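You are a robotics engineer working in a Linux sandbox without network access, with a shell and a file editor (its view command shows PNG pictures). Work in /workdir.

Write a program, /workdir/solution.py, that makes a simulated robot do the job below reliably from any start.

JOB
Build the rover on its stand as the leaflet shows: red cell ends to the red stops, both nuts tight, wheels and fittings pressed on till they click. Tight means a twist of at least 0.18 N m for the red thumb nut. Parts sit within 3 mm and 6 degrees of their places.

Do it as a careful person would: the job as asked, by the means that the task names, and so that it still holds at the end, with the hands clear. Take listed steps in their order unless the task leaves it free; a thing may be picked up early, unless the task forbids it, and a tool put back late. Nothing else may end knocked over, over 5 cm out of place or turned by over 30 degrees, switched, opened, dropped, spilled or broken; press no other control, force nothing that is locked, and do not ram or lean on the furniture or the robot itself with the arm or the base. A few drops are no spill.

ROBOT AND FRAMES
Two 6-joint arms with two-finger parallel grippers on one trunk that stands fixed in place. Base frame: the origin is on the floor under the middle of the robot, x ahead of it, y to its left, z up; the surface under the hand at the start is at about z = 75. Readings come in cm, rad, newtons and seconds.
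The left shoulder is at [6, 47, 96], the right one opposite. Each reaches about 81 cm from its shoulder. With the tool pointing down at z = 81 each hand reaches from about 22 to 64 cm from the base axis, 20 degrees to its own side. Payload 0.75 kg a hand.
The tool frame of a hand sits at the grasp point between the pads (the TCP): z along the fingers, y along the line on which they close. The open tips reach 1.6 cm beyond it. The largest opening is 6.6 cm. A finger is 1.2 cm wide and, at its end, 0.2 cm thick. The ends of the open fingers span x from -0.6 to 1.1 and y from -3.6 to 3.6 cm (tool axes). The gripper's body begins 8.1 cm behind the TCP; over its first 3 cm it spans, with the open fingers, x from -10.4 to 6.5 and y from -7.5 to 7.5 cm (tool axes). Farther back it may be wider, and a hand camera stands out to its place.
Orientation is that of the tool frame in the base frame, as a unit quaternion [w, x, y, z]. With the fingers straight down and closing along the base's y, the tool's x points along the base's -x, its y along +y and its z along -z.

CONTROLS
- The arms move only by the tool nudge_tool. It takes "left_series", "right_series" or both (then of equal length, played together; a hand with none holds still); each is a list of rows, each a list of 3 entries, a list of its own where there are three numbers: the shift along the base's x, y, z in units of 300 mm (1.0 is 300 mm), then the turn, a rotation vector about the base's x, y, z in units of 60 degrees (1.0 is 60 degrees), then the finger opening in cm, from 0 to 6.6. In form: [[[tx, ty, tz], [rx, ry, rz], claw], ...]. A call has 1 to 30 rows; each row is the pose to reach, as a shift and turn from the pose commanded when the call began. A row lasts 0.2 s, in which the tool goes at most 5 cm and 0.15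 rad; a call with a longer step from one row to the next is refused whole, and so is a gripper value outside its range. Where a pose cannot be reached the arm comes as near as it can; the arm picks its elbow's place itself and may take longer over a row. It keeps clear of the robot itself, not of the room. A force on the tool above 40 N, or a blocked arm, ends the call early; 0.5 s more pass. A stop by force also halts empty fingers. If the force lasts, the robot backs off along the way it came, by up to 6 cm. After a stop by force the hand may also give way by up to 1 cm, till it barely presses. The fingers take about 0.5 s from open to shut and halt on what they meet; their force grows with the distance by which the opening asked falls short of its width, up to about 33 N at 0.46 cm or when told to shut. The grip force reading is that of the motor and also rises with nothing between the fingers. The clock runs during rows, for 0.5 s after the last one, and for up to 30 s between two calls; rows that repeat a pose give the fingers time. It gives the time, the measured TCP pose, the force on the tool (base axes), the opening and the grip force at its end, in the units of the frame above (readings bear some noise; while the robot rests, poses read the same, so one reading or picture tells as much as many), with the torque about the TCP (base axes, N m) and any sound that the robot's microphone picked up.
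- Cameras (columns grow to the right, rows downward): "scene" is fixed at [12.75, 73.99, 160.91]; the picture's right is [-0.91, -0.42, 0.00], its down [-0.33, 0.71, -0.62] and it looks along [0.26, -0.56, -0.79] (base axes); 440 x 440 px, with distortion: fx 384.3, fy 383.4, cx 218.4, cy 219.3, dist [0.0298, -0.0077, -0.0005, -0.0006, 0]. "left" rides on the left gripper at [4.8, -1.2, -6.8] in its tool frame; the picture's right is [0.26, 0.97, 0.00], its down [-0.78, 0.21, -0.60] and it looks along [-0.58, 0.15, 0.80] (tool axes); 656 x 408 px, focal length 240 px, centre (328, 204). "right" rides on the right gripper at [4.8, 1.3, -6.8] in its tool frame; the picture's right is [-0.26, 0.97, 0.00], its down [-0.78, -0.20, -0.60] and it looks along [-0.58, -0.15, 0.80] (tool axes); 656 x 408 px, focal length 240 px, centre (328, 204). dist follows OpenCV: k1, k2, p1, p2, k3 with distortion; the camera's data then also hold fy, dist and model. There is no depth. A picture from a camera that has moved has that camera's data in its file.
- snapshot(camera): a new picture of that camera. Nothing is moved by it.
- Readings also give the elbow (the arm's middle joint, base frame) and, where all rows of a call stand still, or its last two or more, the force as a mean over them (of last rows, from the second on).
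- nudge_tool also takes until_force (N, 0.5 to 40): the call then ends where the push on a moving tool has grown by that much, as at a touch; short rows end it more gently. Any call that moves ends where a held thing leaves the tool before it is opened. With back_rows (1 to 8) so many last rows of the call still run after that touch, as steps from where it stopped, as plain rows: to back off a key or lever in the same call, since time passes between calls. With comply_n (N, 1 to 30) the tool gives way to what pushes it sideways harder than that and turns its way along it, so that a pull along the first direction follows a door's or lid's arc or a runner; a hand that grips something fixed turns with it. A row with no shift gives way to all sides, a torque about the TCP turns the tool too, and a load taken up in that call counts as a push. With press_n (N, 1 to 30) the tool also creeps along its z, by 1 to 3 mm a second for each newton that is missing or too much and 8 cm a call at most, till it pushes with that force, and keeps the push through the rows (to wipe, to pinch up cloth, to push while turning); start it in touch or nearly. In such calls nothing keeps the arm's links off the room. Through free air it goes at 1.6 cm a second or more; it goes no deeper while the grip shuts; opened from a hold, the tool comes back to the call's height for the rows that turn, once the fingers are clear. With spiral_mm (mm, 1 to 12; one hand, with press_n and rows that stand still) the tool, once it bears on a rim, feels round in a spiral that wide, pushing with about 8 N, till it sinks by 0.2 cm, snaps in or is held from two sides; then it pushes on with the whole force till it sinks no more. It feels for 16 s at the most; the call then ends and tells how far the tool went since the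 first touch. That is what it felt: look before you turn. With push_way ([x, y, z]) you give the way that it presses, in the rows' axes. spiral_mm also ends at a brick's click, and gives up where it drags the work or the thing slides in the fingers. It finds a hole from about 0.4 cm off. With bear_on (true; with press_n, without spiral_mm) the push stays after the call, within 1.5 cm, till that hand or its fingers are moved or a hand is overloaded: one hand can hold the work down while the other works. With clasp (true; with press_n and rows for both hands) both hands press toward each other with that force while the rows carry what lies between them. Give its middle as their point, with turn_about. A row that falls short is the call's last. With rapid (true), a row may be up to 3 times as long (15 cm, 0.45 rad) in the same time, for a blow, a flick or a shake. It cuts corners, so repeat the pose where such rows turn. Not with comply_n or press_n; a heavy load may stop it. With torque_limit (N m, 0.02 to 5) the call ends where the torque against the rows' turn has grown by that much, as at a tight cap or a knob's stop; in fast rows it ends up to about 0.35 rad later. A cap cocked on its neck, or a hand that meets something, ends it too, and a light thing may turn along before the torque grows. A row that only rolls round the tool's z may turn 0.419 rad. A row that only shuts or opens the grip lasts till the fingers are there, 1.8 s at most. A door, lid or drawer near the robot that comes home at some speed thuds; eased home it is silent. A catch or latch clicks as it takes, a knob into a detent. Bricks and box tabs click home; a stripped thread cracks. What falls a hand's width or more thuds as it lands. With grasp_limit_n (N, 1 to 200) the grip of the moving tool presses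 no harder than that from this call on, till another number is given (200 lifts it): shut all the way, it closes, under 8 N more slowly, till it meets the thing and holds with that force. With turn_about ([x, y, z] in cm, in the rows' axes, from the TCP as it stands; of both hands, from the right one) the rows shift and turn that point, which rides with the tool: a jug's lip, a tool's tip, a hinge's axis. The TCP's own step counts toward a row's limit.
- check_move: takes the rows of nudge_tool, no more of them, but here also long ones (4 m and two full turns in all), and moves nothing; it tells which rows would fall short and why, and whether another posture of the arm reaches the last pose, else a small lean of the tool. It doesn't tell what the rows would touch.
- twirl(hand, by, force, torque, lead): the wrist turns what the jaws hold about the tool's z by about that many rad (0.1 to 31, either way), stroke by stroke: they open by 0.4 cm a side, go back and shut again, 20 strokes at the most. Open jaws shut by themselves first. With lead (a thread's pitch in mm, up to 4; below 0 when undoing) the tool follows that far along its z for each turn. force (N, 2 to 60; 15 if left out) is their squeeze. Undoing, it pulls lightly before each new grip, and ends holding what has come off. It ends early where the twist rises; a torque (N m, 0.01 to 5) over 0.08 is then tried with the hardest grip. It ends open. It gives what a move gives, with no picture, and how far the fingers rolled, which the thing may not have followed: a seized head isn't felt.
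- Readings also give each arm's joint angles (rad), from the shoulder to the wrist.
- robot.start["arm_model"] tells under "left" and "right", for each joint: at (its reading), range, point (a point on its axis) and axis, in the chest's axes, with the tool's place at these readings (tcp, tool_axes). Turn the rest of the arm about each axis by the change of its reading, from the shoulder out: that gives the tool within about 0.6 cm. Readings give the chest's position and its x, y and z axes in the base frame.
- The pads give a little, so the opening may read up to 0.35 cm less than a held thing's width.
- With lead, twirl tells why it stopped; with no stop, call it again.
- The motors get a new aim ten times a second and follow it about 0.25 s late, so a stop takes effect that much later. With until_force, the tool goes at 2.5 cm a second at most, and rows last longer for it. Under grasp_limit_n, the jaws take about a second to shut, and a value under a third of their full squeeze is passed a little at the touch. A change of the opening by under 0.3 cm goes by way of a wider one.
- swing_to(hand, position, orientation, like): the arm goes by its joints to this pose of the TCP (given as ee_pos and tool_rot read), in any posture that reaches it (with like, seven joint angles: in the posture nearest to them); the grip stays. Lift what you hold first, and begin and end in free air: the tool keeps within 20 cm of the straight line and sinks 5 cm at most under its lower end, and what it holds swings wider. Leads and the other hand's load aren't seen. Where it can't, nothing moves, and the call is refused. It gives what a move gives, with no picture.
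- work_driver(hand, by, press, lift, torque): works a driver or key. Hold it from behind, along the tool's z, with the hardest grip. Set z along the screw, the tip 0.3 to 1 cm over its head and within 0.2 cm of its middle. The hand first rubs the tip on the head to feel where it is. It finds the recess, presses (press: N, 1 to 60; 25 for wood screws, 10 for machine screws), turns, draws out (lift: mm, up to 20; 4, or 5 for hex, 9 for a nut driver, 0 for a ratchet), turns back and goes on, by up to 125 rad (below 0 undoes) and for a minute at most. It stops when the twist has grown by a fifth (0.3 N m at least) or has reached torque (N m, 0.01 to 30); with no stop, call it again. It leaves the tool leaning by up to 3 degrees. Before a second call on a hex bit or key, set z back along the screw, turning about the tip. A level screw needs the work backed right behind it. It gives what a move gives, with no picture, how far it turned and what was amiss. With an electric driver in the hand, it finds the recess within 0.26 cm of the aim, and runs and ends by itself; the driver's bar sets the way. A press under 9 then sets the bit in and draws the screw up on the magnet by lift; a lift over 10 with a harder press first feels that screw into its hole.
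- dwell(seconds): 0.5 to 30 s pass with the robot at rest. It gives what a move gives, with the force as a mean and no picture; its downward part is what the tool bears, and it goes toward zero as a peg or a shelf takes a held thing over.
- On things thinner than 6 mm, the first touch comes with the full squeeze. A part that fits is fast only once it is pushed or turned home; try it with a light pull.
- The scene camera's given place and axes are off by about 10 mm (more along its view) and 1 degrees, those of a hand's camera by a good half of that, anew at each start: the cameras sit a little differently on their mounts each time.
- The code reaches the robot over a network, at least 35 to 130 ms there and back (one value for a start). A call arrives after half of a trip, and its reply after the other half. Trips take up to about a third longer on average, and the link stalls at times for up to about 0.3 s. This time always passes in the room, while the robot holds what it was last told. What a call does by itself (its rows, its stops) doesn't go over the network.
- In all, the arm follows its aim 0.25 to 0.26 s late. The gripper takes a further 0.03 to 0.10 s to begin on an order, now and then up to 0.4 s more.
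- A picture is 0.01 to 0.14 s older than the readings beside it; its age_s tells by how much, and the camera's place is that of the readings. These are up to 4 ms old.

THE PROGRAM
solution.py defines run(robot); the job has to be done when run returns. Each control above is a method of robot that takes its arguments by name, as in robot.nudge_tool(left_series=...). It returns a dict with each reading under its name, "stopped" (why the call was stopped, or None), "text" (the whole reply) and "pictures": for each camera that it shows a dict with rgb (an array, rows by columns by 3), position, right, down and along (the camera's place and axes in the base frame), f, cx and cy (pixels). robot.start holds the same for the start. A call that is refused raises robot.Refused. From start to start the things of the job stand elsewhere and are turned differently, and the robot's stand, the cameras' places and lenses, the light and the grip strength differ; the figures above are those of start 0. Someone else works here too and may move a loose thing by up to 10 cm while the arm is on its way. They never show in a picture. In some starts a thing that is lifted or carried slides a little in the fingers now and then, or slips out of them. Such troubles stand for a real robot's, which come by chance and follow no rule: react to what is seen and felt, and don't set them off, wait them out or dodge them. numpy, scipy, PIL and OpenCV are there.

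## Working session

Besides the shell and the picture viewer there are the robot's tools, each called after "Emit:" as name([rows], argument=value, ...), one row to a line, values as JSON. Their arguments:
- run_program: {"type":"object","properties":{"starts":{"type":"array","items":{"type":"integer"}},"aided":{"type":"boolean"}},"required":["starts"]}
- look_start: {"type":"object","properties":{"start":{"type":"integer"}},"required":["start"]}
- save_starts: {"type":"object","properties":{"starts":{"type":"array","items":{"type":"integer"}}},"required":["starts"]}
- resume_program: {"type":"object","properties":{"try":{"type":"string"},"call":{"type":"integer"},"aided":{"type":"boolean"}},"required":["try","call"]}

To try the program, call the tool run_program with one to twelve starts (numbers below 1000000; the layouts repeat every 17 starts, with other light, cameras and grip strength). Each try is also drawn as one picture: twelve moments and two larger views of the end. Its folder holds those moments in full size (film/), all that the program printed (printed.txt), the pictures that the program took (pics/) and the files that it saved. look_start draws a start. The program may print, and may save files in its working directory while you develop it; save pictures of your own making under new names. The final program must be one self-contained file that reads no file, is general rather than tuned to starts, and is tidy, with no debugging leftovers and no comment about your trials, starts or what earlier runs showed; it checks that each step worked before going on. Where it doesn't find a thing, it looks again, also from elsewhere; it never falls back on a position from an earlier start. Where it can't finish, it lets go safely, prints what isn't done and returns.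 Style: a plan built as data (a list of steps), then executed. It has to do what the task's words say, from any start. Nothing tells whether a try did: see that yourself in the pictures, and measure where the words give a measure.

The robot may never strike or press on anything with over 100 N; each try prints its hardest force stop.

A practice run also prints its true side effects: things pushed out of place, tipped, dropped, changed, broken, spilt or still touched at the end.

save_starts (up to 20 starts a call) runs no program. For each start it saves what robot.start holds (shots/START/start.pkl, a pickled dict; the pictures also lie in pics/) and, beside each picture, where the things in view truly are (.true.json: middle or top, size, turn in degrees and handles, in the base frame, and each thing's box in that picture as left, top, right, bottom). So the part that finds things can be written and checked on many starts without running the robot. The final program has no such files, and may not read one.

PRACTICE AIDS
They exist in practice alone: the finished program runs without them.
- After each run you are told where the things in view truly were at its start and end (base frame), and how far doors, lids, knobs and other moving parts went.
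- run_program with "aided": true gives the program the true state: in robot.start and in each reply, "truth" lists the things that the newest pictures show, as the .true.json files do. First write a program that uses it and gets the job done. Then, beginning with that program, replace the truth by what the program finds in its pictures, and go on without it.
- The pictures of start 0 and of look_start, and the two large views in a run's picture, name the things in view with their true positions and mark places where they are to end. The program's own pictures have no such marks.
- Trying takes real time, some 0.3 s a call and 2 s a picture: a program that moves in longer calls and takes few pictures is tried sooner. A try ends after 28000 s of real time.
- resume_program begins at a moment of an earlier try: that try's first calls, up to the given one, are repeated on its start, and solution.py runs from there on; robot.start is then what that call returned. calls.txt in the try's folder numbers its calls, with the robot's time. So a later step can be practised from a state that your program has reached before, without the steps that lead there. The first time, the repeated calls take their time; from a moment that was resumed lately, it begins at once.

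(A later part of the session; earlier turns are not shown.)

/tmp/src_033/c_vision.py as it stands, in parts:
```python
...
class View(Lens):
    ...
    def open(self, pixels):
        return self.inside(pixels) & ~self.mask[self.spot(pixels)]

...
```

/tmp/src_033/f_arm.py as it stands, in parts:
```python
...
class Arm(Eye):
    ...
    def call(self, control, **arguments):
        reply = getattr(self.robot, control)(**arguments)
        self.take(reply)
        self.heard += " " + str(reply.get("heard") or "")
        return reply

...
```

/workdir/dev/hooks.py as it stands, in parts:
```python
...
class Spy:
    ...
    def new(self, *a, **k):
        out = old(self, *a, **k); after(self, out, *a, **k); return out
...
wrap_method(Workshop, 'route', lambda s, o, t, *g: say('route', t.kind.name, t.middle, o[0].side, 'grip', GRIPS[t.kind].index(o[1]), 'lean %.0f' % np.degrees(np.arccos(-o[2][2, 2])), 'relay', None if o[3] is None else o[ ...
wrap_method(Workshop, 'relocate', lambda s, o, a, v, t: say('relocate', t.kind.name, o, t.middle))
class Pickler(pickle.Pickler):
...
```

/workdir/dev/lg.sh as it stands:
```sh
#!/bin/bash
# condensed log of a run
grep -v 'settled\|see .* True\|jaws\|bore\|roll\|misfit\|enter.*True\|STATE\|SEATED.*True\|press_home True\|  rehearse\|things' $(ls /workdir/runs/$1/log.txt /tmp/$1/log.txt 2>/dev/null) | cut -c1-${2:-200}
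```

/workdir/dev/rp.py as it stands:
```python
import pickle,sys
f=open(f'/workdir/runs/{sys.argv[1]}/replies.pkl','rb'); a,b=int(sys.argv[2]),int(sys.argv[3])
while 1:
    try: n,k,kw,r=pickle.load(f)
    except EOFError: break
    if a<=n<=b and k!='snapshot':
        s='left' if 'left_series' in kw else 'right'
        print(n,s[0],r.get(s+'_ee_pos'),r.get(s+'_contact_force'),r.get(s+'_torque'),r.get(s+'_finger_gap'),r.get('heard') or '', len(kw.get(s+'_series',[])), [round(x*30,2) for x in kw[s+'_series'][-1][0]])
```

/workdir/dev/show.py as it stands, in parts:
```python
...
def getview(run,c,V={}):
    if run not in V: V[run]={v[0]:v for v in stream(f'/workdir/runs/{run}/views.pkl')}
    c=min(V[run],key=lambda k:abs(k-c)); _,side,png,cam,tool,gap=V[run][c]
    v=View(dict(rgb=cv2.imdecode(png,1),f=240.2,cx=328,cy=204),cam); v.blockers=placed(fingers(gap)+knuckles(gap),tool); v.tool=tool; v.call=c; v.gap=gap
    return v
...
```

Emit:
run_program(starts=[36,56,41,42,60,44,45,63])

```text
start 36: the program did not end by itself; ended at 1175 s after 751 calls; force stops 0; side effects: none; picture: runs/033_start36/film.png
truly, at the start (base frame, cm): build stand middle [47.5, 20.0, 76.8], turned -90.0 degrees; orange chassis middle [47.4, 56.3, 77.4], turned -90.0 degrees; blue deck middle [50.6, 37.6, 77.7], turned -158.0 degrees; gear motor middle [48.1, -0.7, 76.6], turned -172.0 degrees; gear motor middle [48.1, -9.9, 76.6], turned -172.0 degrees; gear motor middle [42.7, -0.7, 76.6], turned -172.0 degrees; gear motor middle [42.7, -9.9, 76.6], turned -172.0 degrees; teal cell middle [48.1, -18.9, 76.3], turned -160.0 degrees; teal cell middle [42.7, -18.9, 76.3], turned -160.0 degrees; rover wheel middle [55.1, 0.8, 78.4], turned -103.0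 degrees; rover wheel middle [55.1, -5.9, 78.4], turned -103.0 degrees; rover wheel middle [55.1, -12.6, 78.4], turned -103.0 degrees; rover wheel middle [55.1, -19.3, 78.4], turned -103.0 degrees; red thumb nut middle [28.1, 31.3, 75.8], turned -119.0 degrees; red thumb nut middle [34.9, 13.8, 75.8], turned 72.0 degrees; white bumper middle [32.1, 53.9, 76.7], turned -105.0 degrees
truly, at the end (base frame, cm): orange chassis middle [48.4, 20.0, 79.8], turned 91.0 degrees; blue deck middle [47.5, 20.1, 82.2], turned 91.0 degrees; gear motor middle [53.8, 16.5, 79.4], turned -179.0 degrees; gear motor middle [41.3, 16.2, 79.4], turned -179.0 degrees; gear motor middle [53.6, 23.8, 79.5], turned 1.0 degrees; gear motor middle [41.2, 23.6, 79.5], turned 1.0 degrees; rover wheel middle [61.1, 8.5, 81.9], turned 119.0 degrees; rover wheel middle [63.8, 3.0, 80.3], turned 113.0 degrees; rover wheel middle [67.6, -4.0, 78.6], turned 115.0 degrees; rover wheel middle [57.8, -19.8, 76.7], turned 16.0 degrees; red thumb nut middle [47.4, 24.7, 81.9], turned 50.0 degrees; red thumb nut middle [47.6, 15.3, 81.9], turned -28.0 degrees; white bumper middle [58.3, 20.3, 79.6], turned 91.0 degrees; green rover board middle [42.1, 19.9, 82.5], turned 91.0 degrees; round laser scanner middle [41.9, -26.9, 76.9], turned -95.0 degrees; blue sonar sensor middle [55.8, 20.2, 83.1], turned 91.0 degrees
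[174] fit the rear right motor: a pose is out of reach

start 56: the program ran to its end; ended at 1618 s after 1132 calls; force stops 0; side effects: none; picture: runs/033_start56/film.png
truly, at the start (base frame, cm): build stand middle [51.6, 14.9, 76.8], turned -77.0 degrees; orange chassis middle [52.3, 56.3, 77.4], turned -90.0 degrees; blue deck middle [50.6, 37.4, 77.7], turned 9.0 degrees; gear motor middle [54.5, 0.1, 76.6], turned -174.0 degrees; gear motor middle [54.4, -9.1, 76.6], turned -174.0 degrees; gear motor middle [49.1, 0.2, 76.6], turned -174.0 degrees; gear motor middle [49.0, -9.0, 76.6], turned -174.0 degrees; teal cell middle [54.2, -18.1, 76.3], turned -161.0 degrees; teal cell middle [48.8, -18.0, 76.3], turned -161.0 degrees; rover wheel middle [61.5, 1.5, 78.4], turned -104.0 degrees; rover wheel middle [61.4, -5.2, 78.4], turned -104.0 degrees; rover wheel middle [61.3, -11.9, 78.4], turned -104.0 degrees; rover wheel middle [61.2, -18.6, 78.4], turned -104.0 degrees; red thumb nut middle [38.6, 23.3, 75.8], turned -90.0 degrees; red thumb nut middle [39.4, 9.2, 75.8], turned -174.0 degrees; white bumper middle [31.7, 58.7, 76.4], turned 98.0 degrees
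truly, at the end (base frame, cm): orange chassis middle [52.5, 15.2, 79.8], turned 102.0 degrees; blue deck middle [51.6, 15.0, 82.2], turned 102.0 degrees; rover wheel middle [55.9, 23.7, 79.4], turned 13.0 degrees; rover wheel middle [59.1, 8.9, 79.4], turned -169.0 degrees; rover wheel middle [43.9, 21.1, 79.4], turned -167.0 degrees; rover wheel middle [47.1, 6.2, 79.4], turned 12.0 degrees; red thumb nut middle [50.5, 19.6, 81.9], turned 51.0 degrees; red thumb nut middle [52.6, 10.4, 81.9], turned 169.0 degrees; white bumper middle [62.1, 17.3, 79.6], turned 102.0 degrees; green rover board middle [46.3, 13.9, 82.5], turned 102.0 degrees; round laser scanner middle [53.9, 15.5, 84.7], turned 34.0 degrees; blue sonar sensor middle [59.7, 16.7, 83.0], turned 102.0 degrees; black aerial middle [42.6, 17.7, 85.8], turned 175.0 degrees; yellow lead middle [37.6, -44.8, 75.7]; yellow plug middle [35.4, -34.6, 76.0], turned 180.0 degrees; white lead middle [45.8, -44.8, 75.7]
BUILT

start 41: the program ran to its end; ended at 1167 s after 748 calls; force stops 0; side effects: none; picture: runs/033_start41/film.png
truly, at the start (base frame, cm): build stand middle [33.5, 30.8, 76.8], turned 178.0 degrees; orange chassis middle [47.3, 66.3, 77.4], turned -90.0 degrees; blue deck middle [47.7, 46.5, 77.7], turned 98.0 degrees; gear motor middle [48.1, 9.3, 76.6], turned -174.0 degrees; gear motor middle [48.1, 0.1, 76.6], turned -174.0 degrees; gear motor middle [42.7, 9.3, 76.6], turned -174.0 degrees; gear motor middle [42.7, 0.1, 76.6], turned -174.0 degrees; teal cell middle [48.1, -8.9, 76.3], turned -161.0 degrees; teal cell middle [42.7, -8.9, 76.3], turned -161.0 degrees; rover wheel middle [55.1, 10.8, 78.4], turned -104.0 degrees; rover wheel middle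 [55.1, 4.1, 78.4], turned -104.0 degrees; rover wheel middle [55.1, -2.6, 78.4], turned -104.0 degrees; rover wheel middle [55.1, -9.3, 78.4], turned -104.0 degrees; red thumb nut middle [28.1, 75.8, 75.8], turned -164.0 degrees; red thumb nut middle [27.2, 57.0, 75.8], turned 170.0 degrees; white bumper middle [35.4, 58.2, 76.7], turned -166.0 degrees
truly, at the end (base frame, cm): orange chassis middle [33.0, 29.7, 79.8], turned -5.0 degrees; blue deck middle [33.2, 30.6, 82.2], turned -6.0 degrees; gear motor middle [30.1, 37.1, 79.5], turned 85.0 degrees; gear motor middle [36.2, 24.1, 79.5], turned 85.0 degrees; gear motor middle [37.4, 36.5, 79.5], turned -95.0 degrees; rover wheel middle [55.6, 11.0, 78.4], turned -179.0 degrees; rover wheel middle [55.6, 4.3, 78.4], turned -178.0 degrees; rover wheel middle [55.7, -2.4, 78.4], turned 1.0 degrees; rover wheel middle [55.6, -9.1, 78.4], turned 2.0 degrees; red thumb nut middle [28.4, 31.1, 81.9], turned -54.0 degrees; red thumb nut middle [37.8, 30.2, 81.9], turned -110.0 degrees; white bumper middle [32.1, 19.9, 79.6], turned -5.0 degrees; green rover board middle [33.7, 36.0, 82.5], turned -5.0 degrees; round laser scanner middle [73.6, -17.9, 76.9], turned 67.0 degrees; blue sonar sensor middle [32.4, 22.3, 83.0], turned -6.0 degrees; black aerial middle [38.5, 38.3, 85.8], turned 48.0 degrees
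[447] tighten the left nut: the left arm stopped: stopped in row 2 (left hand): the held thing lef
CRASH  in new
    out = old(self, *a, **k); after(self, out, *a, **k); return out
                              ~~~~~^^^^^^^^^^^^^^^^^^^^
TypeError: <lambda>() takes 5 positional arguments but 6 were given

start 42: the program ran to its end; ended at 1262 s after 856 calls; force stops 0; side effects: none; picture: runs/033_start42/film.png
truly, at the start (base frame, cm): build stand middle [34.0, 31.2, 76.8], turned 9.0 degrees; orange chassis middle [45.8, 66.7, 77.4], turned -78.0 degrees; blue deck middle [53.5, 43.3, 77.4], turned 2.0 degrees; gear motor middle [48.1, 9.3, 76.6], turned -173.0 degrees; gear motor middle [48.1, 0.1, 76.6], turned -173.0 degrees; gear motor middle [42.7, 9.3, 76.6], turned -173.0 degrees; gear motor middle [42.7, 0.1, 76.6], turned -173.0 degrees; teal cell middle [48.1, -8.9, 76.3], turned -159.0 degrees; teal cell middle [42.7, -8.9, 76.3], turned -159.0 degrees; rover wheel middle [55.1, 10.8, 78.4], turned -102.0 degrees; rover wheel middle [55.1, 4.1, 78.4], turned -102.0 degrees; rover wheel middle [55.1, -2.6, 78.4], turned -102.0 degrees; rover wheel middle [55.1, -9.3, 78.4], turned -102.0 degrees; red thumb nut middle [30.2, 74.4, 75.8], turned -87.0 degrees; red thumb nut middle [28.1, 50.0, 75.8], turned 39.0 degrees; white bumper middle [31.8, 63.7, 76.7], turned -78.0 degrees
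truly, at the end (base frame, cm): orange chassis middle [34.0, 30.2, 79.8], turned 8.0 degrees; blue deck middle [34.0, 31.1, 82.2], turned 8.0 degrees; gear motor middle [31.2, 24.5, 79.4], turned 98.0 degrees; gear motor middle [29.4, 36.7, 79.4], turned 22.0 degrees; rover wheel middle [42.3, 26.1, 79.4], turned -81.0 degrees; rover wheel middle [27.3, 24.0, 79.4], turned 98.0 degrees; rover wheel middle [40.5, 38.3, 79.4], turned -82.0 degrees; rover wheel middle [25.5, 36.1, 79.4], turned 98.0 degrees; red thumb nut middle [29.2, 30.4, 81.9], turned 22.0 degrees; red thumb nut middle [38.5, 31.8, 81.9], turned 146.0 degrees; white bumper middle [35.4, 20.4, 79.6], turned 8.0 degrees; green rover board middle [33.2, 36.5, 82.5], turned 8.0 degrees; round laser scanner middle [34.3, 28.7, 84.7], turned 24.0 degrees; blue sonar sensor middle [35.1, 22.9, 83.0], turned 8.0 degrees; black aerial middle [37.3, 39.9, 85.8], turned -121.0 degrees; yellow lead middle [32.6, -34.8, 75.7]
BUILT

start 60: the program ran to its end; ended at 1867 s after 1239 calls; force stops 0; side effects: none; picture: runs/033_start60/film.png
truly, at the start (base frame, cm): build stand middle [52.5, 15.0, 76.8], turned -90.0 degrees; orange chassis middle [52.3, 51.3, 77.4], turned -90.0 degrees; blue deck middle [54.6, 33.5, 77.7], turned -122.0 degrees; gear motor middle [53.1, -5.7, 76.6], turned -173.0 degrees; gear motor middle [53.1, -14.9, 76.6], turned -173.0 degrees; gear motor middle [47.7, -5.7, 76.6], turned -173.0 degrees; gear motor middle [47.7, -14.9, 76.6], turned -173.0 degrees; teal cell middle [53.1, -23.9, 76.3], turned -161.0 degrees; teal cell middle [47.7, -23.9, 76.3], turned -161.0 degrees; rover wheel middle [60.1, -4.2, 78.4], turned -104.0 degrees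; rover wheel middle [60.1, -10.9, 78.4], turned -104.0 degrees; rover wheel middle [60.1, -17.6, 78.4], turned -104.0 degrees; rover wheel middle [60.1, -24.3, 78.4], turned -104.0 degrees; red thumb nut middle [35.5, 15.1, 75.8], turned 73.0 degrees; red thumb nut middle [33.0, 56.6, 75.8], turned -50.0 degrees; white bumper middle [31.9, 41.0, 76.4], turned 76.0 degrees
truly, at the end (base frame, cm): build stand middle [52.5, 15.0, 76.8], turned -91.0 degrees; orange chassis middle [53.5, 15.0, 79.8], turned 88.0 degrees; blue deck middle [52.6, 15.1, 82.2], turned 88.0 degrees; gear motor middle [58.6, 11.2, 79.5], turned 178.0 degrees; gear motor middle [46.2, 11.6, 79.5], turned 178.0 degrees; gear motor middle [46.5, 18.9, 79.4], turned -125.0 degrees; rover wheel middle [59.0, 22.4, 79.4], turned -2.0 degrees; rover wheel middle [45.9, -3.8, 78.4], turned 177.0 degrees; rover wheel middle [60.9, -18.0, 78.4], turned -1.0 degrees; rover wheel middle [60.7, -24.6, 78.4], turned -3.0 degrees; red thumb nut middle [52.4, 10.3, 81.9], turned 171.0 degrees; red thumb nut middle [52.7, 19.7, 81.9], turned 31.0 degrees; white bumper middle [63.3, 14.7, 79.6], turned 88.0 degrees; green rover board middle [47.2, 15.2, 82.5], turned 88.0 degrees; round laser scanner middle [55.0, 15.0, 84.7], turned 144.0 degrees; blue sonar sensor middle [60.9, 14.8, 83.0], turned 88.0 degrees
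[550] fit the bumper: the bumper doesn't go in
[668] fit the bumper: the bumper doesn't go in
[1229] fit the front right wheel: the left arm stopped: stopped in row 1 (left hand): the held thing lef
[1230] regroup: the wheel slipped out
CRASH  in new
    out = old(self, *a, **k); after(self, out, *a, **k); return out
                              ~~~~~^^^^^^^^^^^^^^^^^^^^
TypeError: <lambda>() takes 5 positional arguments but 6 were given

start 44: the program ran to its end; ended at 1272 s after 876 calls; force stops 0; side effects: none; picture: runs/033_start44/film.png
truly, at the start (base frame, cm): build stand middle [40.2, 33.0, 76.8], turned 121.0 degrees; orange chassis middle [47.4, 66.6, 77.4], turned -90.0 degrees; blue deck middle [47.3, 52.4, 77.7], turned 85.0 degrees; gear motor middle [49.9, 10.1, 76.6], turned -178.0 degrees; gear motor middle [49.2, 1.0, 76.6], turned -178.0 degrees; gear motor middle [44.6, 10.6, 76.6], turned -178.0 degrees; gear motor middle [43.8, 1.4, 76.6], turned -178.0 degrees; teal cell middle [48.4, -8.0, 76.3], turned -166.0 degrees; teal cell middle [43.1, -7.5, 76.3], turned -166.0 degrees; rover wheel middle [57.0, 11.0, 78.4], turned -108.0 degrees; rover wheel middle [56.5, 4.4, 78.4], turned -108.0 degrees; rover wheel middle [55.9, -2.3, 78.4], turned -108.0 degrees; rover wheel middle [55.4, -9.0, 78.4], turned -108.0 degrees; red thumb nut middle [28.0, 36.6, 75.8], turned -160.0 degrees; red thumb nut middle [60.5, 37.9, 75.8], turned -76.0 degrees; white bumper middle [26.2, 63.4, 76.4], turned 96.0 degrees
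truly, at the end (base frame, cm): orange chassis middle [41.0, 33.6, 79.8], turned 121.0 degrees; blue deck middle [40.2, 33.2, 82.2], turned 121.0 degrees; rover wheel middle [41.6, 42.8, 79.5], turned 31.0 degrees; rover wheel middle [49.4, 29.7, 79.5], turned -150.0 degrees; rover wheel middle [31.0, 36.5, 79.4], turned 31.0 degrees; rover wheel middle [38.7, 23.4, 79.4], turned -149.0 degrees; red thumb nut middle [37.8, 37.2, 81.9], turned -145.0 degrees; red thumb nut middle [42.6, 29.1, 81.9], turned -103.0 degrees; white bumper middle [49.5, 38.6, 79.6], turned 121.0 degrees; green rover board middle [35.6, 30.4, 82.5], turned 121.0 degrees; round laser scanner middle [42.3, 34.4, 84.7], turned 39.0 degrees; blue sonar sensor middle [47.3, 37.4, 83.0], turned 121.0 degrees; black aerial middle [30.9, 32.8, 85.8], turned -159.0 degrees; yellow lead middle [32.6, -34.8, 75.7]; white lead middle [40.8, -34.9, 75.7]; rover frame tray middle [44.5, 59.8, 77.0], turned -90.0 degrees
[365] tighten the left nut: a pose is out of reach
BUILT

start 45: the program ran to its end; ended at 115 s after 44 calls; force stops 0; side effects: none; picture: runs/033_start45/film.png
truly, at the start (base frame, cm): build stand middle [46.5, 39.4, 76.8], turned -177.0 degrees; orange chassis middle [47.4, 71.3, 77.4], turned -90.0 degrees; blue deck middle [47.6, 55.4, 77.7], turned -87.0 degrees; gear motor middle [48.1, 14.3, 76.6], turned -174.0 degrees; gear motor middle [48.1, 5.1, 76.6], turned -174.0 degrees; gear motor middle [42.7, 14.3, 76.6], turned -174.0 degrees; gear motor middle [42.7, 5.1, 76.6], turned -174.0 degrees; teal cell middle [48.1, -3.9, 76.3], turned -160.0 degrees; teal cell middle [42.7, -3.9, 76.3], turned -160.0 degrees; rover wheel middle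 [55.1, 15.8, 78.4], turned -102.0 degrees; rover wheel middle [55.1, 9.1, 78.4], turned -102.0 degrees; rover wheel middle [55.1, 2.4, 78.4], turned -102.0 degrees; rover wheel middle [55.1, -4.3, 78.4], turned -102.0 degrees; red thumb nut middle [37.5, 42.3, 75.8], turned -81.0 degrees; red thumb nut middle [31.8, 34.7, 75.8], turned 170.0 degrees; white bumper middle [26.3, 63.2, 76.4], turned 92.0 degrees
truly, at the end (base frame, cm): build stand middle [46.5, 39.4, 76.8], turned -177.0 degrees; orange chassis middle [44.5, 52.1, 81.0], turned -44.0 degrees; blue deck middle [47.6, 55.4, 77.7], turned -87.0 degrees; gear motor middle [48.1, 14.3, 76.6], turned -174.0 degrees; gear motor middle [48.1, 5.1, 76.6], turned -174.0 degrees; gear motor middle [42.7, 14.3, 76.6], turned -174.0 degrees; gear motor middle [42.7, 5.1, 76.6], turned -174.0 degrees; teal cell middle [48.1, -3.9, 76.3], turned -160.0 degrees; teal cell middle [42.7, -3.9, 76.3], turned -160.0 degrees; rover wheel middle [55.1, 15.8, 78.4], turned -102.0 degrees; rover wheel middle [55.1, 9.1, 78.4], turned -102.0 degrees; rover wheel middle [55.1, 2.4, 78.4], turned -102.0 degrees; rover wheel middle [55.1, -4.3, 78.4], turned -102.0 degrees; red thumb nut middle [37.5, 42.3, 75.8], turned -81.0 degrees; red thumb nut middle [31.8, 34.7, 75.8], turned 170.0 degrees; white bumper middle [26.3, 63.2, 76.4], turned 92.0 degrees
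[35] fit the chassis: the left arm stopped: stopped in row 12 (left hand): the held thing le
[36] regroup: the chassis slipped out
CRASH  in new
    out = old(self, *a, **k); after(self, out, *a, **k); return out
                              ~~~~~^^^^^^^^^^^^^^^^^^^^
TypeError: <lambda>() takes 5 positional arguments but 6 were given

start 63: the program ran to its end; ended at 2146 s after 1517 calls; force stops 0; side effects: none; picture: runs/033_start63/film.png
truly, at the start (base frame, cm): build stand middle [53.7, 17.8, 76.8], turned 70.0 degrees; orange chassis middle [47.6, 52.1, 77.4], turned -89.0 degrees; blue deck middle [50.0, 36.1, 77.7], turned -110.0 degrees; gear motor middle [48.1, -5.7, 76.6], turned -173.0 degrees; gear motor middle [48.1, -14.9, 76.6], turned -173.0 degrees; gear motor middle [42.7, -5.7, 76.6], turned -173.0 degrees; gear motor middle [42.7, -14.9, 76.6], turned -173.0 degrees; teal cell middle [48.1, -23.9, 76.3], turned -161.0 degrees; teal cell middle [42.7, -23.9, 76.3], turned -161.0 degrees; rover wheel middle [55.1, -4.2, 78.4], turned -104.0 degrees; rover wheel middle [55.1, -10.9, 78.4], turned -104.0 degrees; rover wheel middle [55.1, -17.6, 78.4], turned -104.0 degrees; rover wheel middle [55.1, -24.3, 78.4], turned -104.0 degrees; red thumb nut middle [27.4, 25.4, 75.8], turned -89.0 degrees; red thumb nut middle [37.1, 24.2, 75.8], turned 52.0 degrees; white bumper middle [33.3, 51.7, 76.7], turned -89.0 degrees
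truly, at the end (base frame, cm): build stand middle [53.7, 17.9, 76.8], turned 70.0 degrees; orange chassis middle [54.6, 17.6, 79.8], turned 70.0 degrees; blue deck middle [53.7, 17.9, 82.2], turned 70.0 degrees; gear motor middle [46.6, 16.6, 79.5], turned 159.0 degrees; rover wheel middle [55.7, -4.6, 78.4], turned -2.0 degrees; rover wheel middle [55.7, -11.3, 78.4], turned 178.0 degrees; rover wheel middle [55.5, -18.0, 78.4], turned -2.0 degrees; rover wheel middle [55.3, -24.7, 78.4], turned -1.0 degrees; red thumb nut middle [55.4, 22.3, 81.9], turned 65.0 degrees; red thumb nut middle [52.1, 13.5, 81.9], turned 152.0 degrees; white bumper middle [63.8, 14.2, 79.6], turned 70.0 degrees; green rover board middle [48.7, 19.8, 82.5], turned 70.0 degrees; round laser scanner middle [43.7, 8.8, 77.0], turned 160.0 degrees; blue sonar sensor middle [61.5, 15.0, 83.0], turned 70.0 degrees; black aerial middle [47.6, 24.9, 85.8], turned 175.0 degrees; yellow lead middle [32.6, -49.8, 75.7]
[481] fit the bumper: the bumper doesn't go in
[599] fit the bumper: the bumper doesn't go in
[749] fit the bumper: the bumper doesn't go in
[892] fit the bumper: the bumper doesn't go in
[1027] fit the bumper: the bumper doesn't go in
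CRASH  in new
    out = old(self, *a, **k); after(self, out, *a, **k); return out
                              ~~~~~^^^^^^^^^^^^^^^^^^^^
TypeError: <lambda>() takes 5 positional arguments but 6 were given
```

```bash
cd /workdir; sed -i "s/lambda s, o, a, v, t: say('relocate'/lambda s, o, a, v, t, *k: say('relocate'/" dev/hooks.py; dev/lg.sh 033_start36 170 | tail -32; tail -5 runs/033_start36/calls.txt | cut -c1-300; cat runs/033_start36/printed.txt | tail
```

```text
[169 264s]   see motor False q0.25 sh1.00 n100 d [0. 0. 0.] [0. 0. 0.]
[169 264s] relocate motor True [48.18 -9.61 76.58]
[174 270s] TROUBLE fit the rear right motor a pose is out of reach postures < line < take < fetch < bring < mount
[180 278s] route motor [48.19 -9.64 76.54] left grip 8 lean 37 relay None
[226 324s] route cell [ 42.82 -18.92  75.97] right grip 5 lean 10 relay [42.75 -3.06 76.35]
[246 357s] route cell [42.79  0.3  76.47] left grip 1 lean 23 relay None
[279 395s] route cell [ 48.29 -18.8   75.99] right grip 0 lean 7 relay [42.65  3.44 76.35]
[295 421s] route cell [42.79  0.37 76.51] left grip 0 lean 23 relay None
[329 460s] route bumper [31.52 54.03 76.71] left grip 4 lean 12 relay None
[343 494s]   see chassis None q1.14 sh0.18 n13 d [0. 0. 0.] [0. 0. 0.]
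[345 496s]   see chassis None q0.63 sh0.16 n14 d [0. 0. 0.] [0. 0. 0.]
[365 517s]    ! nudge_tool None ['heard: snap']
[367 519s]    ! nudge_tool None ['heard: pop']
[369 521s]    ! nudge_tool None ['heard: snap']
[374 526s] route deck [50.25 37.92 77.76] left grip 0 lean 0 relay None
[406 560s] route nut [27.74 31.38 75.9 ] left grip 5 lean 5 relay None
[432 595s]   rubbed 0.11 [ 0.14  0.05 -0.01] [-0.1  0.1  0.2] F [-2.8  1.1  4.6] gap 2.45
[533 800s] route nut [34.71 13.94 75.83] left grip 6 lean 12 relay None
[557 838s]   rubbed 0.11 [ 0.11  0.07 -0.  ] [-0.2 -0.2  0.8] F [-4.1  1.7  3.5] gap 2.46
[665 1048s] route sensor [43.01  9.91 75.64] left grip 48 lean 19 relay [41.86 69.93 75.94]
[683 1082s] route sensor [40.45 70.61 75.72] left grip 25 lean 48 relay None
[711 1117s]    ! nudge_tool None ['heard: snap']
[716 1122s] route board [34.91  7.1  76.06] left grip 2 lean 15 relay None
[726 1144s]    ! nudge_tool None ['heard: pop']
[742 1160s]    ! nudge_tool None ['heard: snap']
[747 1165s] route antenna [ 34.93 -20.92  79.69] right grip 22 lean 55 relay None
[749 1170s]   see antenna False q0.00 sh0.96 n81 d [0. 0. 0.] [0. 0. 0.]
[749 1170s]   see wheel False q0.06 sh1.00 n126 d [0. 0. 0.] [0. 0. 0.]
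[749 1170s] relocate antenna False [ 34.94 -20.9   79.73]
[749 1170s]   see antenna False q0.00 sh0.92 n77 d [0. 0. 0.] [0. 0. 0.]
[751 1175s]   see antenna False q0.00 sh1.00 n33 d [0. 0. 0.] [0. 0. 0.]
[751 1175s]   see wheel False q0.05 sh1.00 n52 d [0. 0. 0.] [0. 0. 0.]
747 1164.8 s snapshot
748 1170.5 s nudge_tool
749 1170.6 s snapshot
750 1175.2 s nudge_tool
751 1175.3 s snapshot
[174] fit the rear right motor: a pose is out of reach
```

View /workdir/runs/033_start36/film.png

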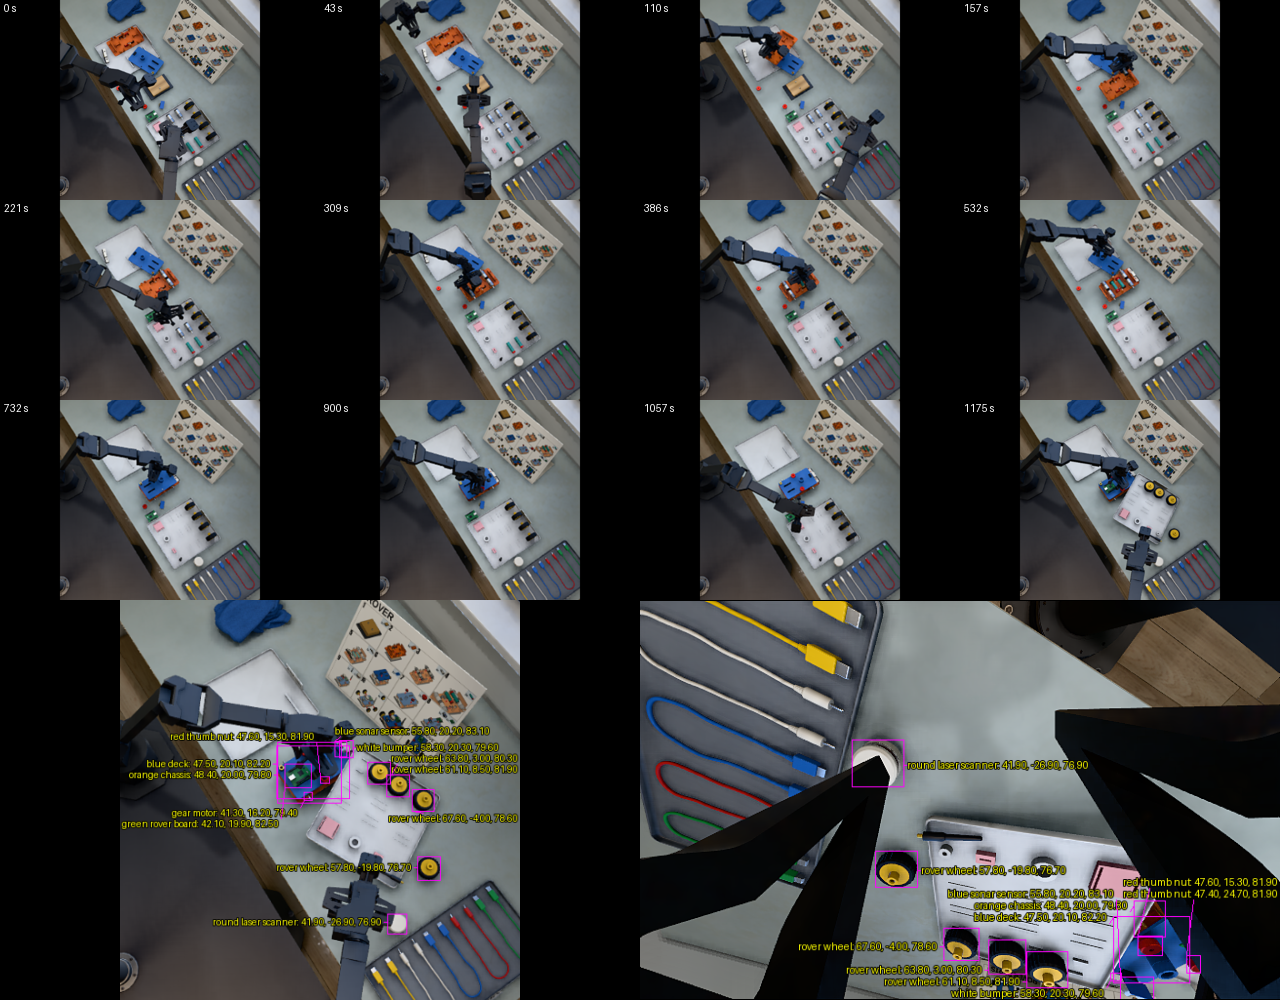

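```bash
cd /workdir && awk -F'[][ ]' '$2>=708' runs/033_start36/log.txt | cut -c1-170; ls -la --time-style=full-iso runs/033_start36 | head -20; ls runs/033_start36/film
```

```text
[708 1114s]   bore [-0.13  0.03 -0.22] [ 0.1  0.3 -0.2] F [-0.3  1.1  2.4] gap 4.38
[709 1114s]   see deck True q0.72 sh0.30 n236 d [ 0.   -0.    0.01] [-0.1  0.   0. ]
[709 1114s]   see sensor True q1.53 sh0.99 n179 d [ 0.01 -0.    0.  ] [0.1 0.1 0. ]
[709 1114s]   misfit 0.14 0.04 0.4 off seat [ 0.01 -0.03  0.14] [-0.2 -0.3  0.2]
[710 1116s]   bore [-0.15  0.06 -0.24] [-0.   0.3 -0.3] F [-2.2  2.3  1.5] gap 4.38
[711 1117s]    ! nudge_tool None ['heard: snap']
[711 1117s]   bore [-0.18  0.09 -0.25] [ 0.2  0.7 -0.3] F [ 1.2 -1.1  3.3] gap 4.38
[712 1118s]   bore [-0.03  0.01 -0.39] [ 0.   0.5 -0.2] F [-4.1  1.8  7.6] gap 4.38
[713 1119s]   jaws left (5.4,) gap 5.39
[713 1119s] press_home True
[713 1119s] enter True
[714 1120s]   jaws left (5.4,) gap 5.39
[716 1122s]   see deck True q0.96 sh0.73 n558 d [-0.07 -0.    0.02] [-0.4 -0.6  0. ]
[716 1122s]   see sensor True q1.67 sh1.00 n136 d [-0.11 -0.03 -0.1 ] [-0.4 -1.5  0.2]
[716 1122s]   misfit 0.10 0.13 0.3 off seat [ 0.11 -0.06  0.1 ] [-0.2 -0.   0.2]
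[716 1122s] SEATED sensor True off seat [ 0.11 -0.06  0.1 ] [-0.2 -0.   0.2]
[716 1122s] STATE fit the board
[716 1122s] route board [34.91  7.1  76.06] left grip 2 lean 15 relay None
[718 1125s]   see board True q0.97 sh1.00 n268 d [0.01 0.02 0.01] [-0.3  0.7 -0.3]
[720 1127s]   see board True q1.20 sh1.00 n345 d [ 0.   -0.02  0.02] [-0.   0.2 -0.1]
[722 1129s]   settled [-0.01  0.    0.05] [0.1 0.1 0. ] F [-0.1  1.1  0.6]
[723 1131s]   settled [ 0.06 -0.07  0.1 ] [-0.   0.1 -0. ] F [-1.7  2.5  1.1]
[724 1136s]   jaws left (0,) gap 4.99
[726 1144s]    ! nudge_tool None ['heard: pop']
[728 1146s]   see deck True q1.12 sh0.50 n363 d [-0.13  0.   -0.02] [ 0.7 -0.1 -1.1]
[728 1146s]   see board True q1.08 sh0.99 n452 d [ 0.29 -0.17  0.33] [7.8 2.1 0.9]
[730 1147s]   see deck True q1.05 sh0.58 n443 d [-0.05 -0.   -0.04] [ 0.2  0.1 -0.4]
[730 1147s]   see board True q1.02 sh1.00 n452 d [-0.    0.    0.01] [-0.1  0.1  0. ]
[732 1149s]   see deck True q0.97 sh0.59 n456 d [0.   0.01 0.01] [ 0.1  0.  -0.1]
[732 1149s]   see board True q1.04 sh1.00 n449 d [ 0. -0.  0.] [ 0.  -0.1  0. ]
[734 1151s]   settled [0.02 0.07 0.03] [ 0.1 -0.1  0.1] F [-0.7  0.  -0.6]
[734 1151s]   misfit 0.82 0.07 0.2 off seat [-0.01 -0.06  0.82] [-0.1  0.1 -0.1]
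[735 1152s]   bore [-0.    0.06 -0.06] [ 0.3  0.3 -0. ] F [ 0.2 -0.4  1.7] gap 4.63
[736 1152s]   see deck True q0.91 sh0.61 n468 d [-0.02 -0.01 -0.01] [ 0.1  0.  -0.1]
[736 1152s]   see board True q1.03 sh1.00 n450 d [-0. -0. -0.] [ 0.1 -0.1  0. ]
[736 1152s]   misfit 0.35 0.05 0.5 off seat [ 0.03 -0.03  0.35] [-0.3 -0.3 -0.1]
[737 1154s]   bore [-0.02  0.04 -0.19] [ 0.1  0.1 -0.2] F [-3.7  2.9  3. ] gap 4.63
[738 1155s]   bore [-0.01  0.05 -0.26] [ 0.1  0.1 -0.2] F [-1.1 -0.6  3.1] gap 4.63
[739 1156s]   bore [-0.02  0.06 -0.38] [0.1 0.  0. ] F [-1.   0.4  8.2] gap 4.63
[740 1157s]   bore [-0.02  0.06 -0.49] [0.1 0.  0. ] F [-1.9  1.6  9.6] gap 4.63
[741 1159s]   bore [-0.02  0.06 -0.61] [0.1 0.  0. ] F [-1.9  0.6 10.6] gap 4.63
[742 1160s]    ! nudge_tool None ['heard: snap']
[742 1160s]   bore [-0.03  0.06 -0.72] [0.2 0.1 0. ] F [-1.7  2.5 10.2] gap 4.63
[743 1161s]   bore [ 0.01  0.   -0.41] [-0.1 -0.1 -0. ] F [-3.6  2.5  7.6] gap 4.63
[744 1162s]   jaws left (6.0,) gap 6.02
[744 1162s] press_home True
[744 1162s] enter True
[745 1163s]   jaws left (6.0,) gap 6.02
[747 1165s]   see deck True q1.00 sh0.96 n728 d [-0.04  0.03 -0.02] [ 0.4 -0.  -0.4]
[747 1165s]   see board True q1.26 sh1.00 n371 d [-0.02  0.03  0.02] [-1.3  0.5 -0.4]
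[747 1165s]   misfit 0.01 0.04 1.4 off seat [ 0.03 -0.05  0.01] [ 1.3  0.4 -0.1]
[747 1165s] SEATED board True off seat [ 0.03 -0.05  0.01] [ 1.3  0.4 -0.1]
[747 1165s] STATE fit the antenna
[747 1165s] route antenna [ 34.93 -20.92  79.69] right grip 22 lean 55 relay None
[749 1170s]   see antenna False q0.00 sh0.96 n81 d [0. 0. 0.] [0. 0. 0.]
[749 1170s]   see lidar True q1.20 sh0.28 n54 d [-0.03  0.28 -0.1 ] [0.4 0.1 1. ]
[749 1170s]   see wheel False q0.06 sh1.00 n126 d [0. 0. 0.] [0. 0. 0.]
[749 1170s] relocate antenna False [ 34.94 -20.9   79.73]
[749 1170s]   see antenna False q0.00 sh0.92 n77 d [0. 0. 0.] [0. 0. 0.]
[751 1175s]   see antenna False q0.00 sh1.00 n33 d [0. 0. 0.] [0. 0. 0.]
[751 1175s]   see lidar True q0.95 sh0.67 n74 d [-0.13  0.22  0.04] [-0.1 -0.  -0.4]
[751 1175s]   see wheel False q0.05 sh1.00 n52 d [0. 0. 0.] [0. 0. 0.]
total 60444
drwxr-xr-x  4 agent agent     4096 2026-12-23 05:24:49.041689495 +0000 .
drwxr-xr-x 74 agent agent     4096 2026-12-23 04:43:53.013585904 +0000 ..
-rw-r--r--  1 agent agent    16914 1970-01-01 00:00:00.000000000 +0000 calls.txt
drwxr-xr-x  2 agent agent     4096 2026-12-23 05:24:48.973689492 +0000 film
-rw-r--r--  1 agent agent  1333873 1970-01-01 00:00:00.000000000 +0000 film.png
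-rw-r--r--  1 agent agent    51410 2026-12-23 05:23:45.501686815 +0000 log.txt
drwxr-xr-x  2 agent agent    12288 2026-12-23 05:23:45.429579299 +0000 pics
-rw-r--r--  1 agent agent       55 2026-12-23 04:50:57.929603826 +0000 printed.txt
-rw-r--r--  1 agent agent  1383344 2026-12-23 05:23:45.437686813 +0000 replies.pkl
-rw-r--r--  1 agent agent   135637 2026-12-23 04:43:16.608655852 +0000 solution.py
-rw-r--r--  1 agent agent    97195 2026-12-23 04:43:18.800613020 +0000 state_0.pkl
-rw-r--r--  1 agent agent   331825 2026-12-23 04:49:42.866873515 +0000 state_132.pkl
-rw-r--r--  1 agent agent   332077 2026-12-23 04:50:43.261966553 +0000 state_166.pkl
-rw-r--r--  1 agent agent   330527 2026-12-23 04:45:12.486278344 +0000 state_22.pkl
-rw-r--r--  1 agent agent   332341 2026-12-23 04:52:50.385608570 +0000 state_226.pkl
-rw-r--r--  1 agent agent   330746 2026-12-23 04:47:03.370314755 +0000 state_24.pkl
-rw-r--r--  1 agent agent   332769 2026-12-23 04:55:29.493615281 +0000 state_279.pkl
-rw-r--r--  1 agent agent   333184 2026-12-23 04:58:04.201621806 +0000 state_329.pkl
-rw-r--r--  1 agent agent   333370 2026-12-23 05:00:17.586544182 +0000 state_374.pkl
00_0s.png
01_43s.png
02_110s.png
03_157s.png
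04_221s.png
05_309s.png
06_386s.png
07_532s.png
08_732s.png
09_900s.png
10_1057s.png
11_1175s.png
```

```bash
cd /workdir && python - <<'E'
from PIL import Image
import glob
fs=sorted(glob.glob('runs/033_start36/pics/*.png'))
sel=[f for f in fs if any(f.split('/')[-1].startswith(p) for p in ('719','721','729','717'))]
print(sel)
W=Image.new('RGB',(656*2,408*2))
for i,f in enumerate(sel[:4]): W.paste(Image.open(f),(656*(i%2),408*(i//2)))
W.save('v.png')
E
python dev/rp.py 033_start36 721 727 | cut -c1-250; ls -la --time-style=full-iso runs/033_start36 | grep -v state_ | tail -5; free -m
```

```text
[]
721 l [33.38, 6.42, 79.05] [-1.0, 3.2, 2.0] [0.07, 0.04, 0.01] 5.98  2 [0.48, -0.48, -0.81]
722 l [33.5, 6.23, 79.11] [-0.1, 1.1, 0.6] [0.06, 0.0, 0.04] 5.98  2 [0.08, -0.24, 0.58]
723 l [33.94, 6.26, 77.13] [-1.7, 2.5, 1.1] [0.05, 0.03, 0.04] 5.98  4 [0.5, 0.11, -2.46]
724 l [34.06, 6.17, 77.17] [-3.0, 3.4, 2.3] [-0.07, 0.1, -0.14] 4.99  1 [0.0, 0.0, 0.0]
725 l [33.91, 6.37, 80.02] [-0.5, 0.2, -5.6] [0.02, 0.03, -0.02] 4.99  4 [-0.02, -0.28, 4.59]
726 l [41.68, 18.04, 88.75] [-3.9, 3.0, 1.0] [-0.05, -0.04, -0.03] 4.63 pop 25 [7.54, 12.4, 7.04]
727 l [42.68, 19.92, 87.1] [0.4, -0.7, 0.5] [0.03, 0.0, 0.01] 4.63  8 [0.69, 2.12, -2.13]
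drwxr-xr-x  2 agent agent    12288 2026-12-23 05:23:45.429579299 +0000 pics
-rw-r--r--  1 agent agent       55 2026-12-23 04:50:57.929603826 +0000 printed.txt
-rw-r--r--  1 agent agent  1383344 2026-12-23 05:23:45.437686813 +0000 replies.pkl
-rw-r--r--  1 agent agent   135637 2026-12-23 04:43:16.608655852 +0000 solution.py
-rw-r--r--  1 agent agent 53127048 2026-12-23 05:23:45.473686814 +0000 views.pkl
               total        used        free      shared  buff/cache   available
Mem:            3987         363        3516          13         342        3623
Swap:              0           0           0
```

View /workdir/v.png

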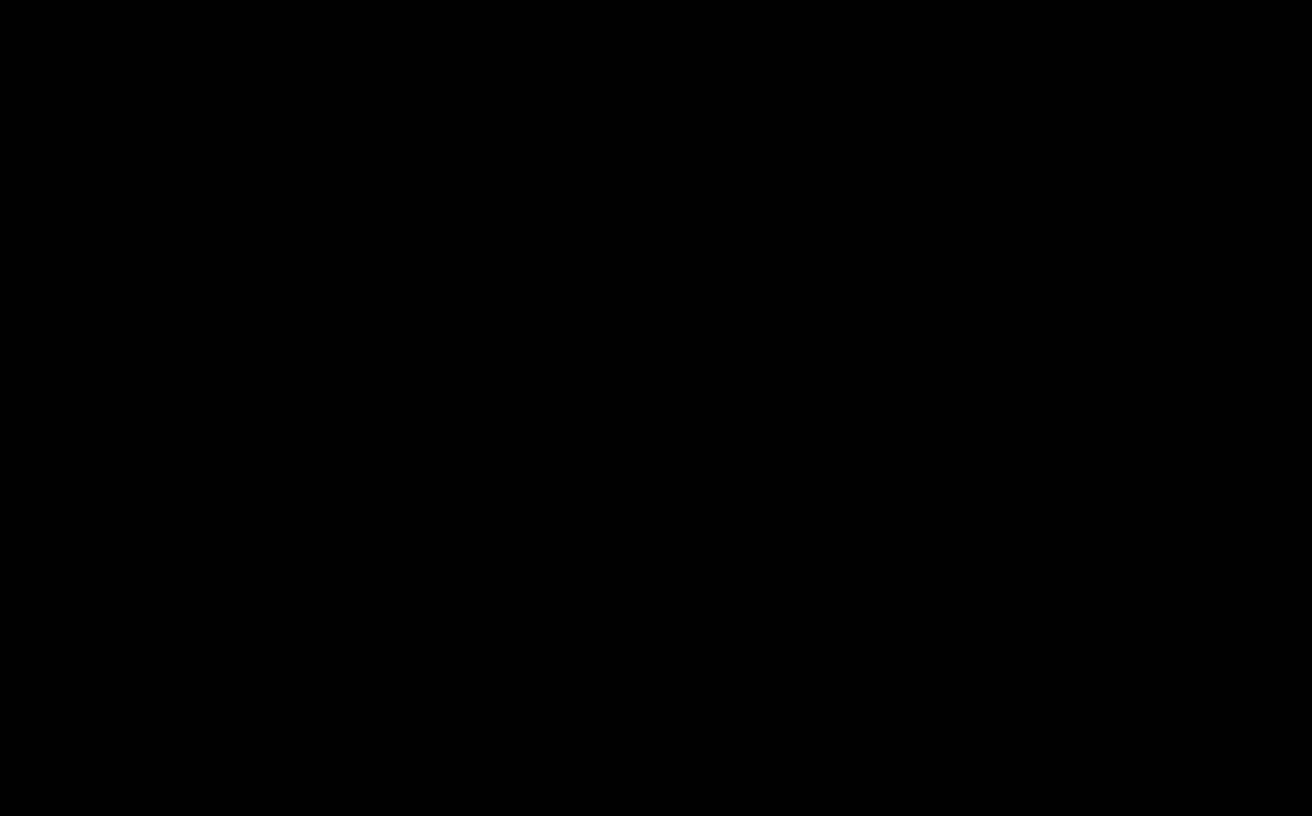

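```bash
cd /workdir && ls runs/033_start36/pics | tail -4; ls runs/033_start36/pics | wc -l; cat dev/show.py | head -60
```

```text
803_right.json
803_right.png
806_right.json
806_right.png
338
# show.py run call [call...] : the pictures of those calls with the fits made in them
exec(open('/workdir/dev/tools.py').read())
def stream(p):
    with open(p,'rb') as f:
        while True:
            try: yield pickle.load(f)
            except EOFError: return
def getview(run,c,V={}):
    if run not in V: V[run]={v[0]:v for v in stream(f'/workdir/runs/{run}/views.pkl')}
    c=min(V[run],key=lambda k:abs(k-c)); _,side,png,cam,tool,gap=V[run][c]
    v=View(dict(rgb=cv2.imdecode(png,1),f=240.2,cx=328,cy=204),cam); v.blockers=placed(fingers(gap)+knuckles(gap),tool); v.tool=tool; v.call=c; v.gap=gap
    return v
KINDS={k.name:k for k in list(globals().values()) if isinstance(k,Kind)}
if __name__=='__main__':
    run=sys.argv[1]; F=pickle.load(open(f'/workdir/runs/{run}/fits.pkl','rb')); ims=[]
    for a in sys.argv[2:]:
        raw=a[-1]=='.'; a=a.strip('.'); c,_,only=a.partition(':'); v=getview(run,int(c))
        last={f[1]+str(np.round(f[3][:3,3]/2)):f for f in F if f[0]==v.call}
        S=[s for f in last.values() if only in f[1] for s in placed(KINDS[f[1]].solids,v.camera@f[3])]
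        O=[s for f in last.values() if only not in f[1] for s in placed(KINDS[f[1]].solids,v.camera@f[3])]
        ims.append(draw(v,S or [box((0,1),(0,1),(0,1),'red')],O,scale=520 if only else 0.8,crop=None if only else [0,0,656,408],text=str(v.call),raw=raw))
    montage(ims,2 if len(ims)<5 else 3)
```

```bash
cd /workdir && cat > dev/raw.py <<'E'
# raw.py run call... : the pictures of those calls
exec(open('/workdir/dev/show.py').read().split("if __name__")[0])
from PIL import Image, ImageDraw
cs=sys.argv[2:]; n=2 if len(cs)<5 else 3; s=1 if n==2 else .7; w,h=int(656*s),int(408*s)
W=Image.new('RGB',(w*n,h*((len(cs)+n-1)//n)))
for i,c in enumerate(cs):
    v=getview(sys.argv[1],int(c)); im=Image.fromarray(v.rgb.clip(0,255).astype('uint8')).resize((w,h)); ImageDraw.Draw(im).text((4,4),str(v.call),fill=(255,0,255)); W.paste(im,(w*(i%n),h*(i//n)))
W.save('/workdir/v.png')
E
python dev/raw.py 033_start36 718 720 728 749
```

```text
(no output)
```

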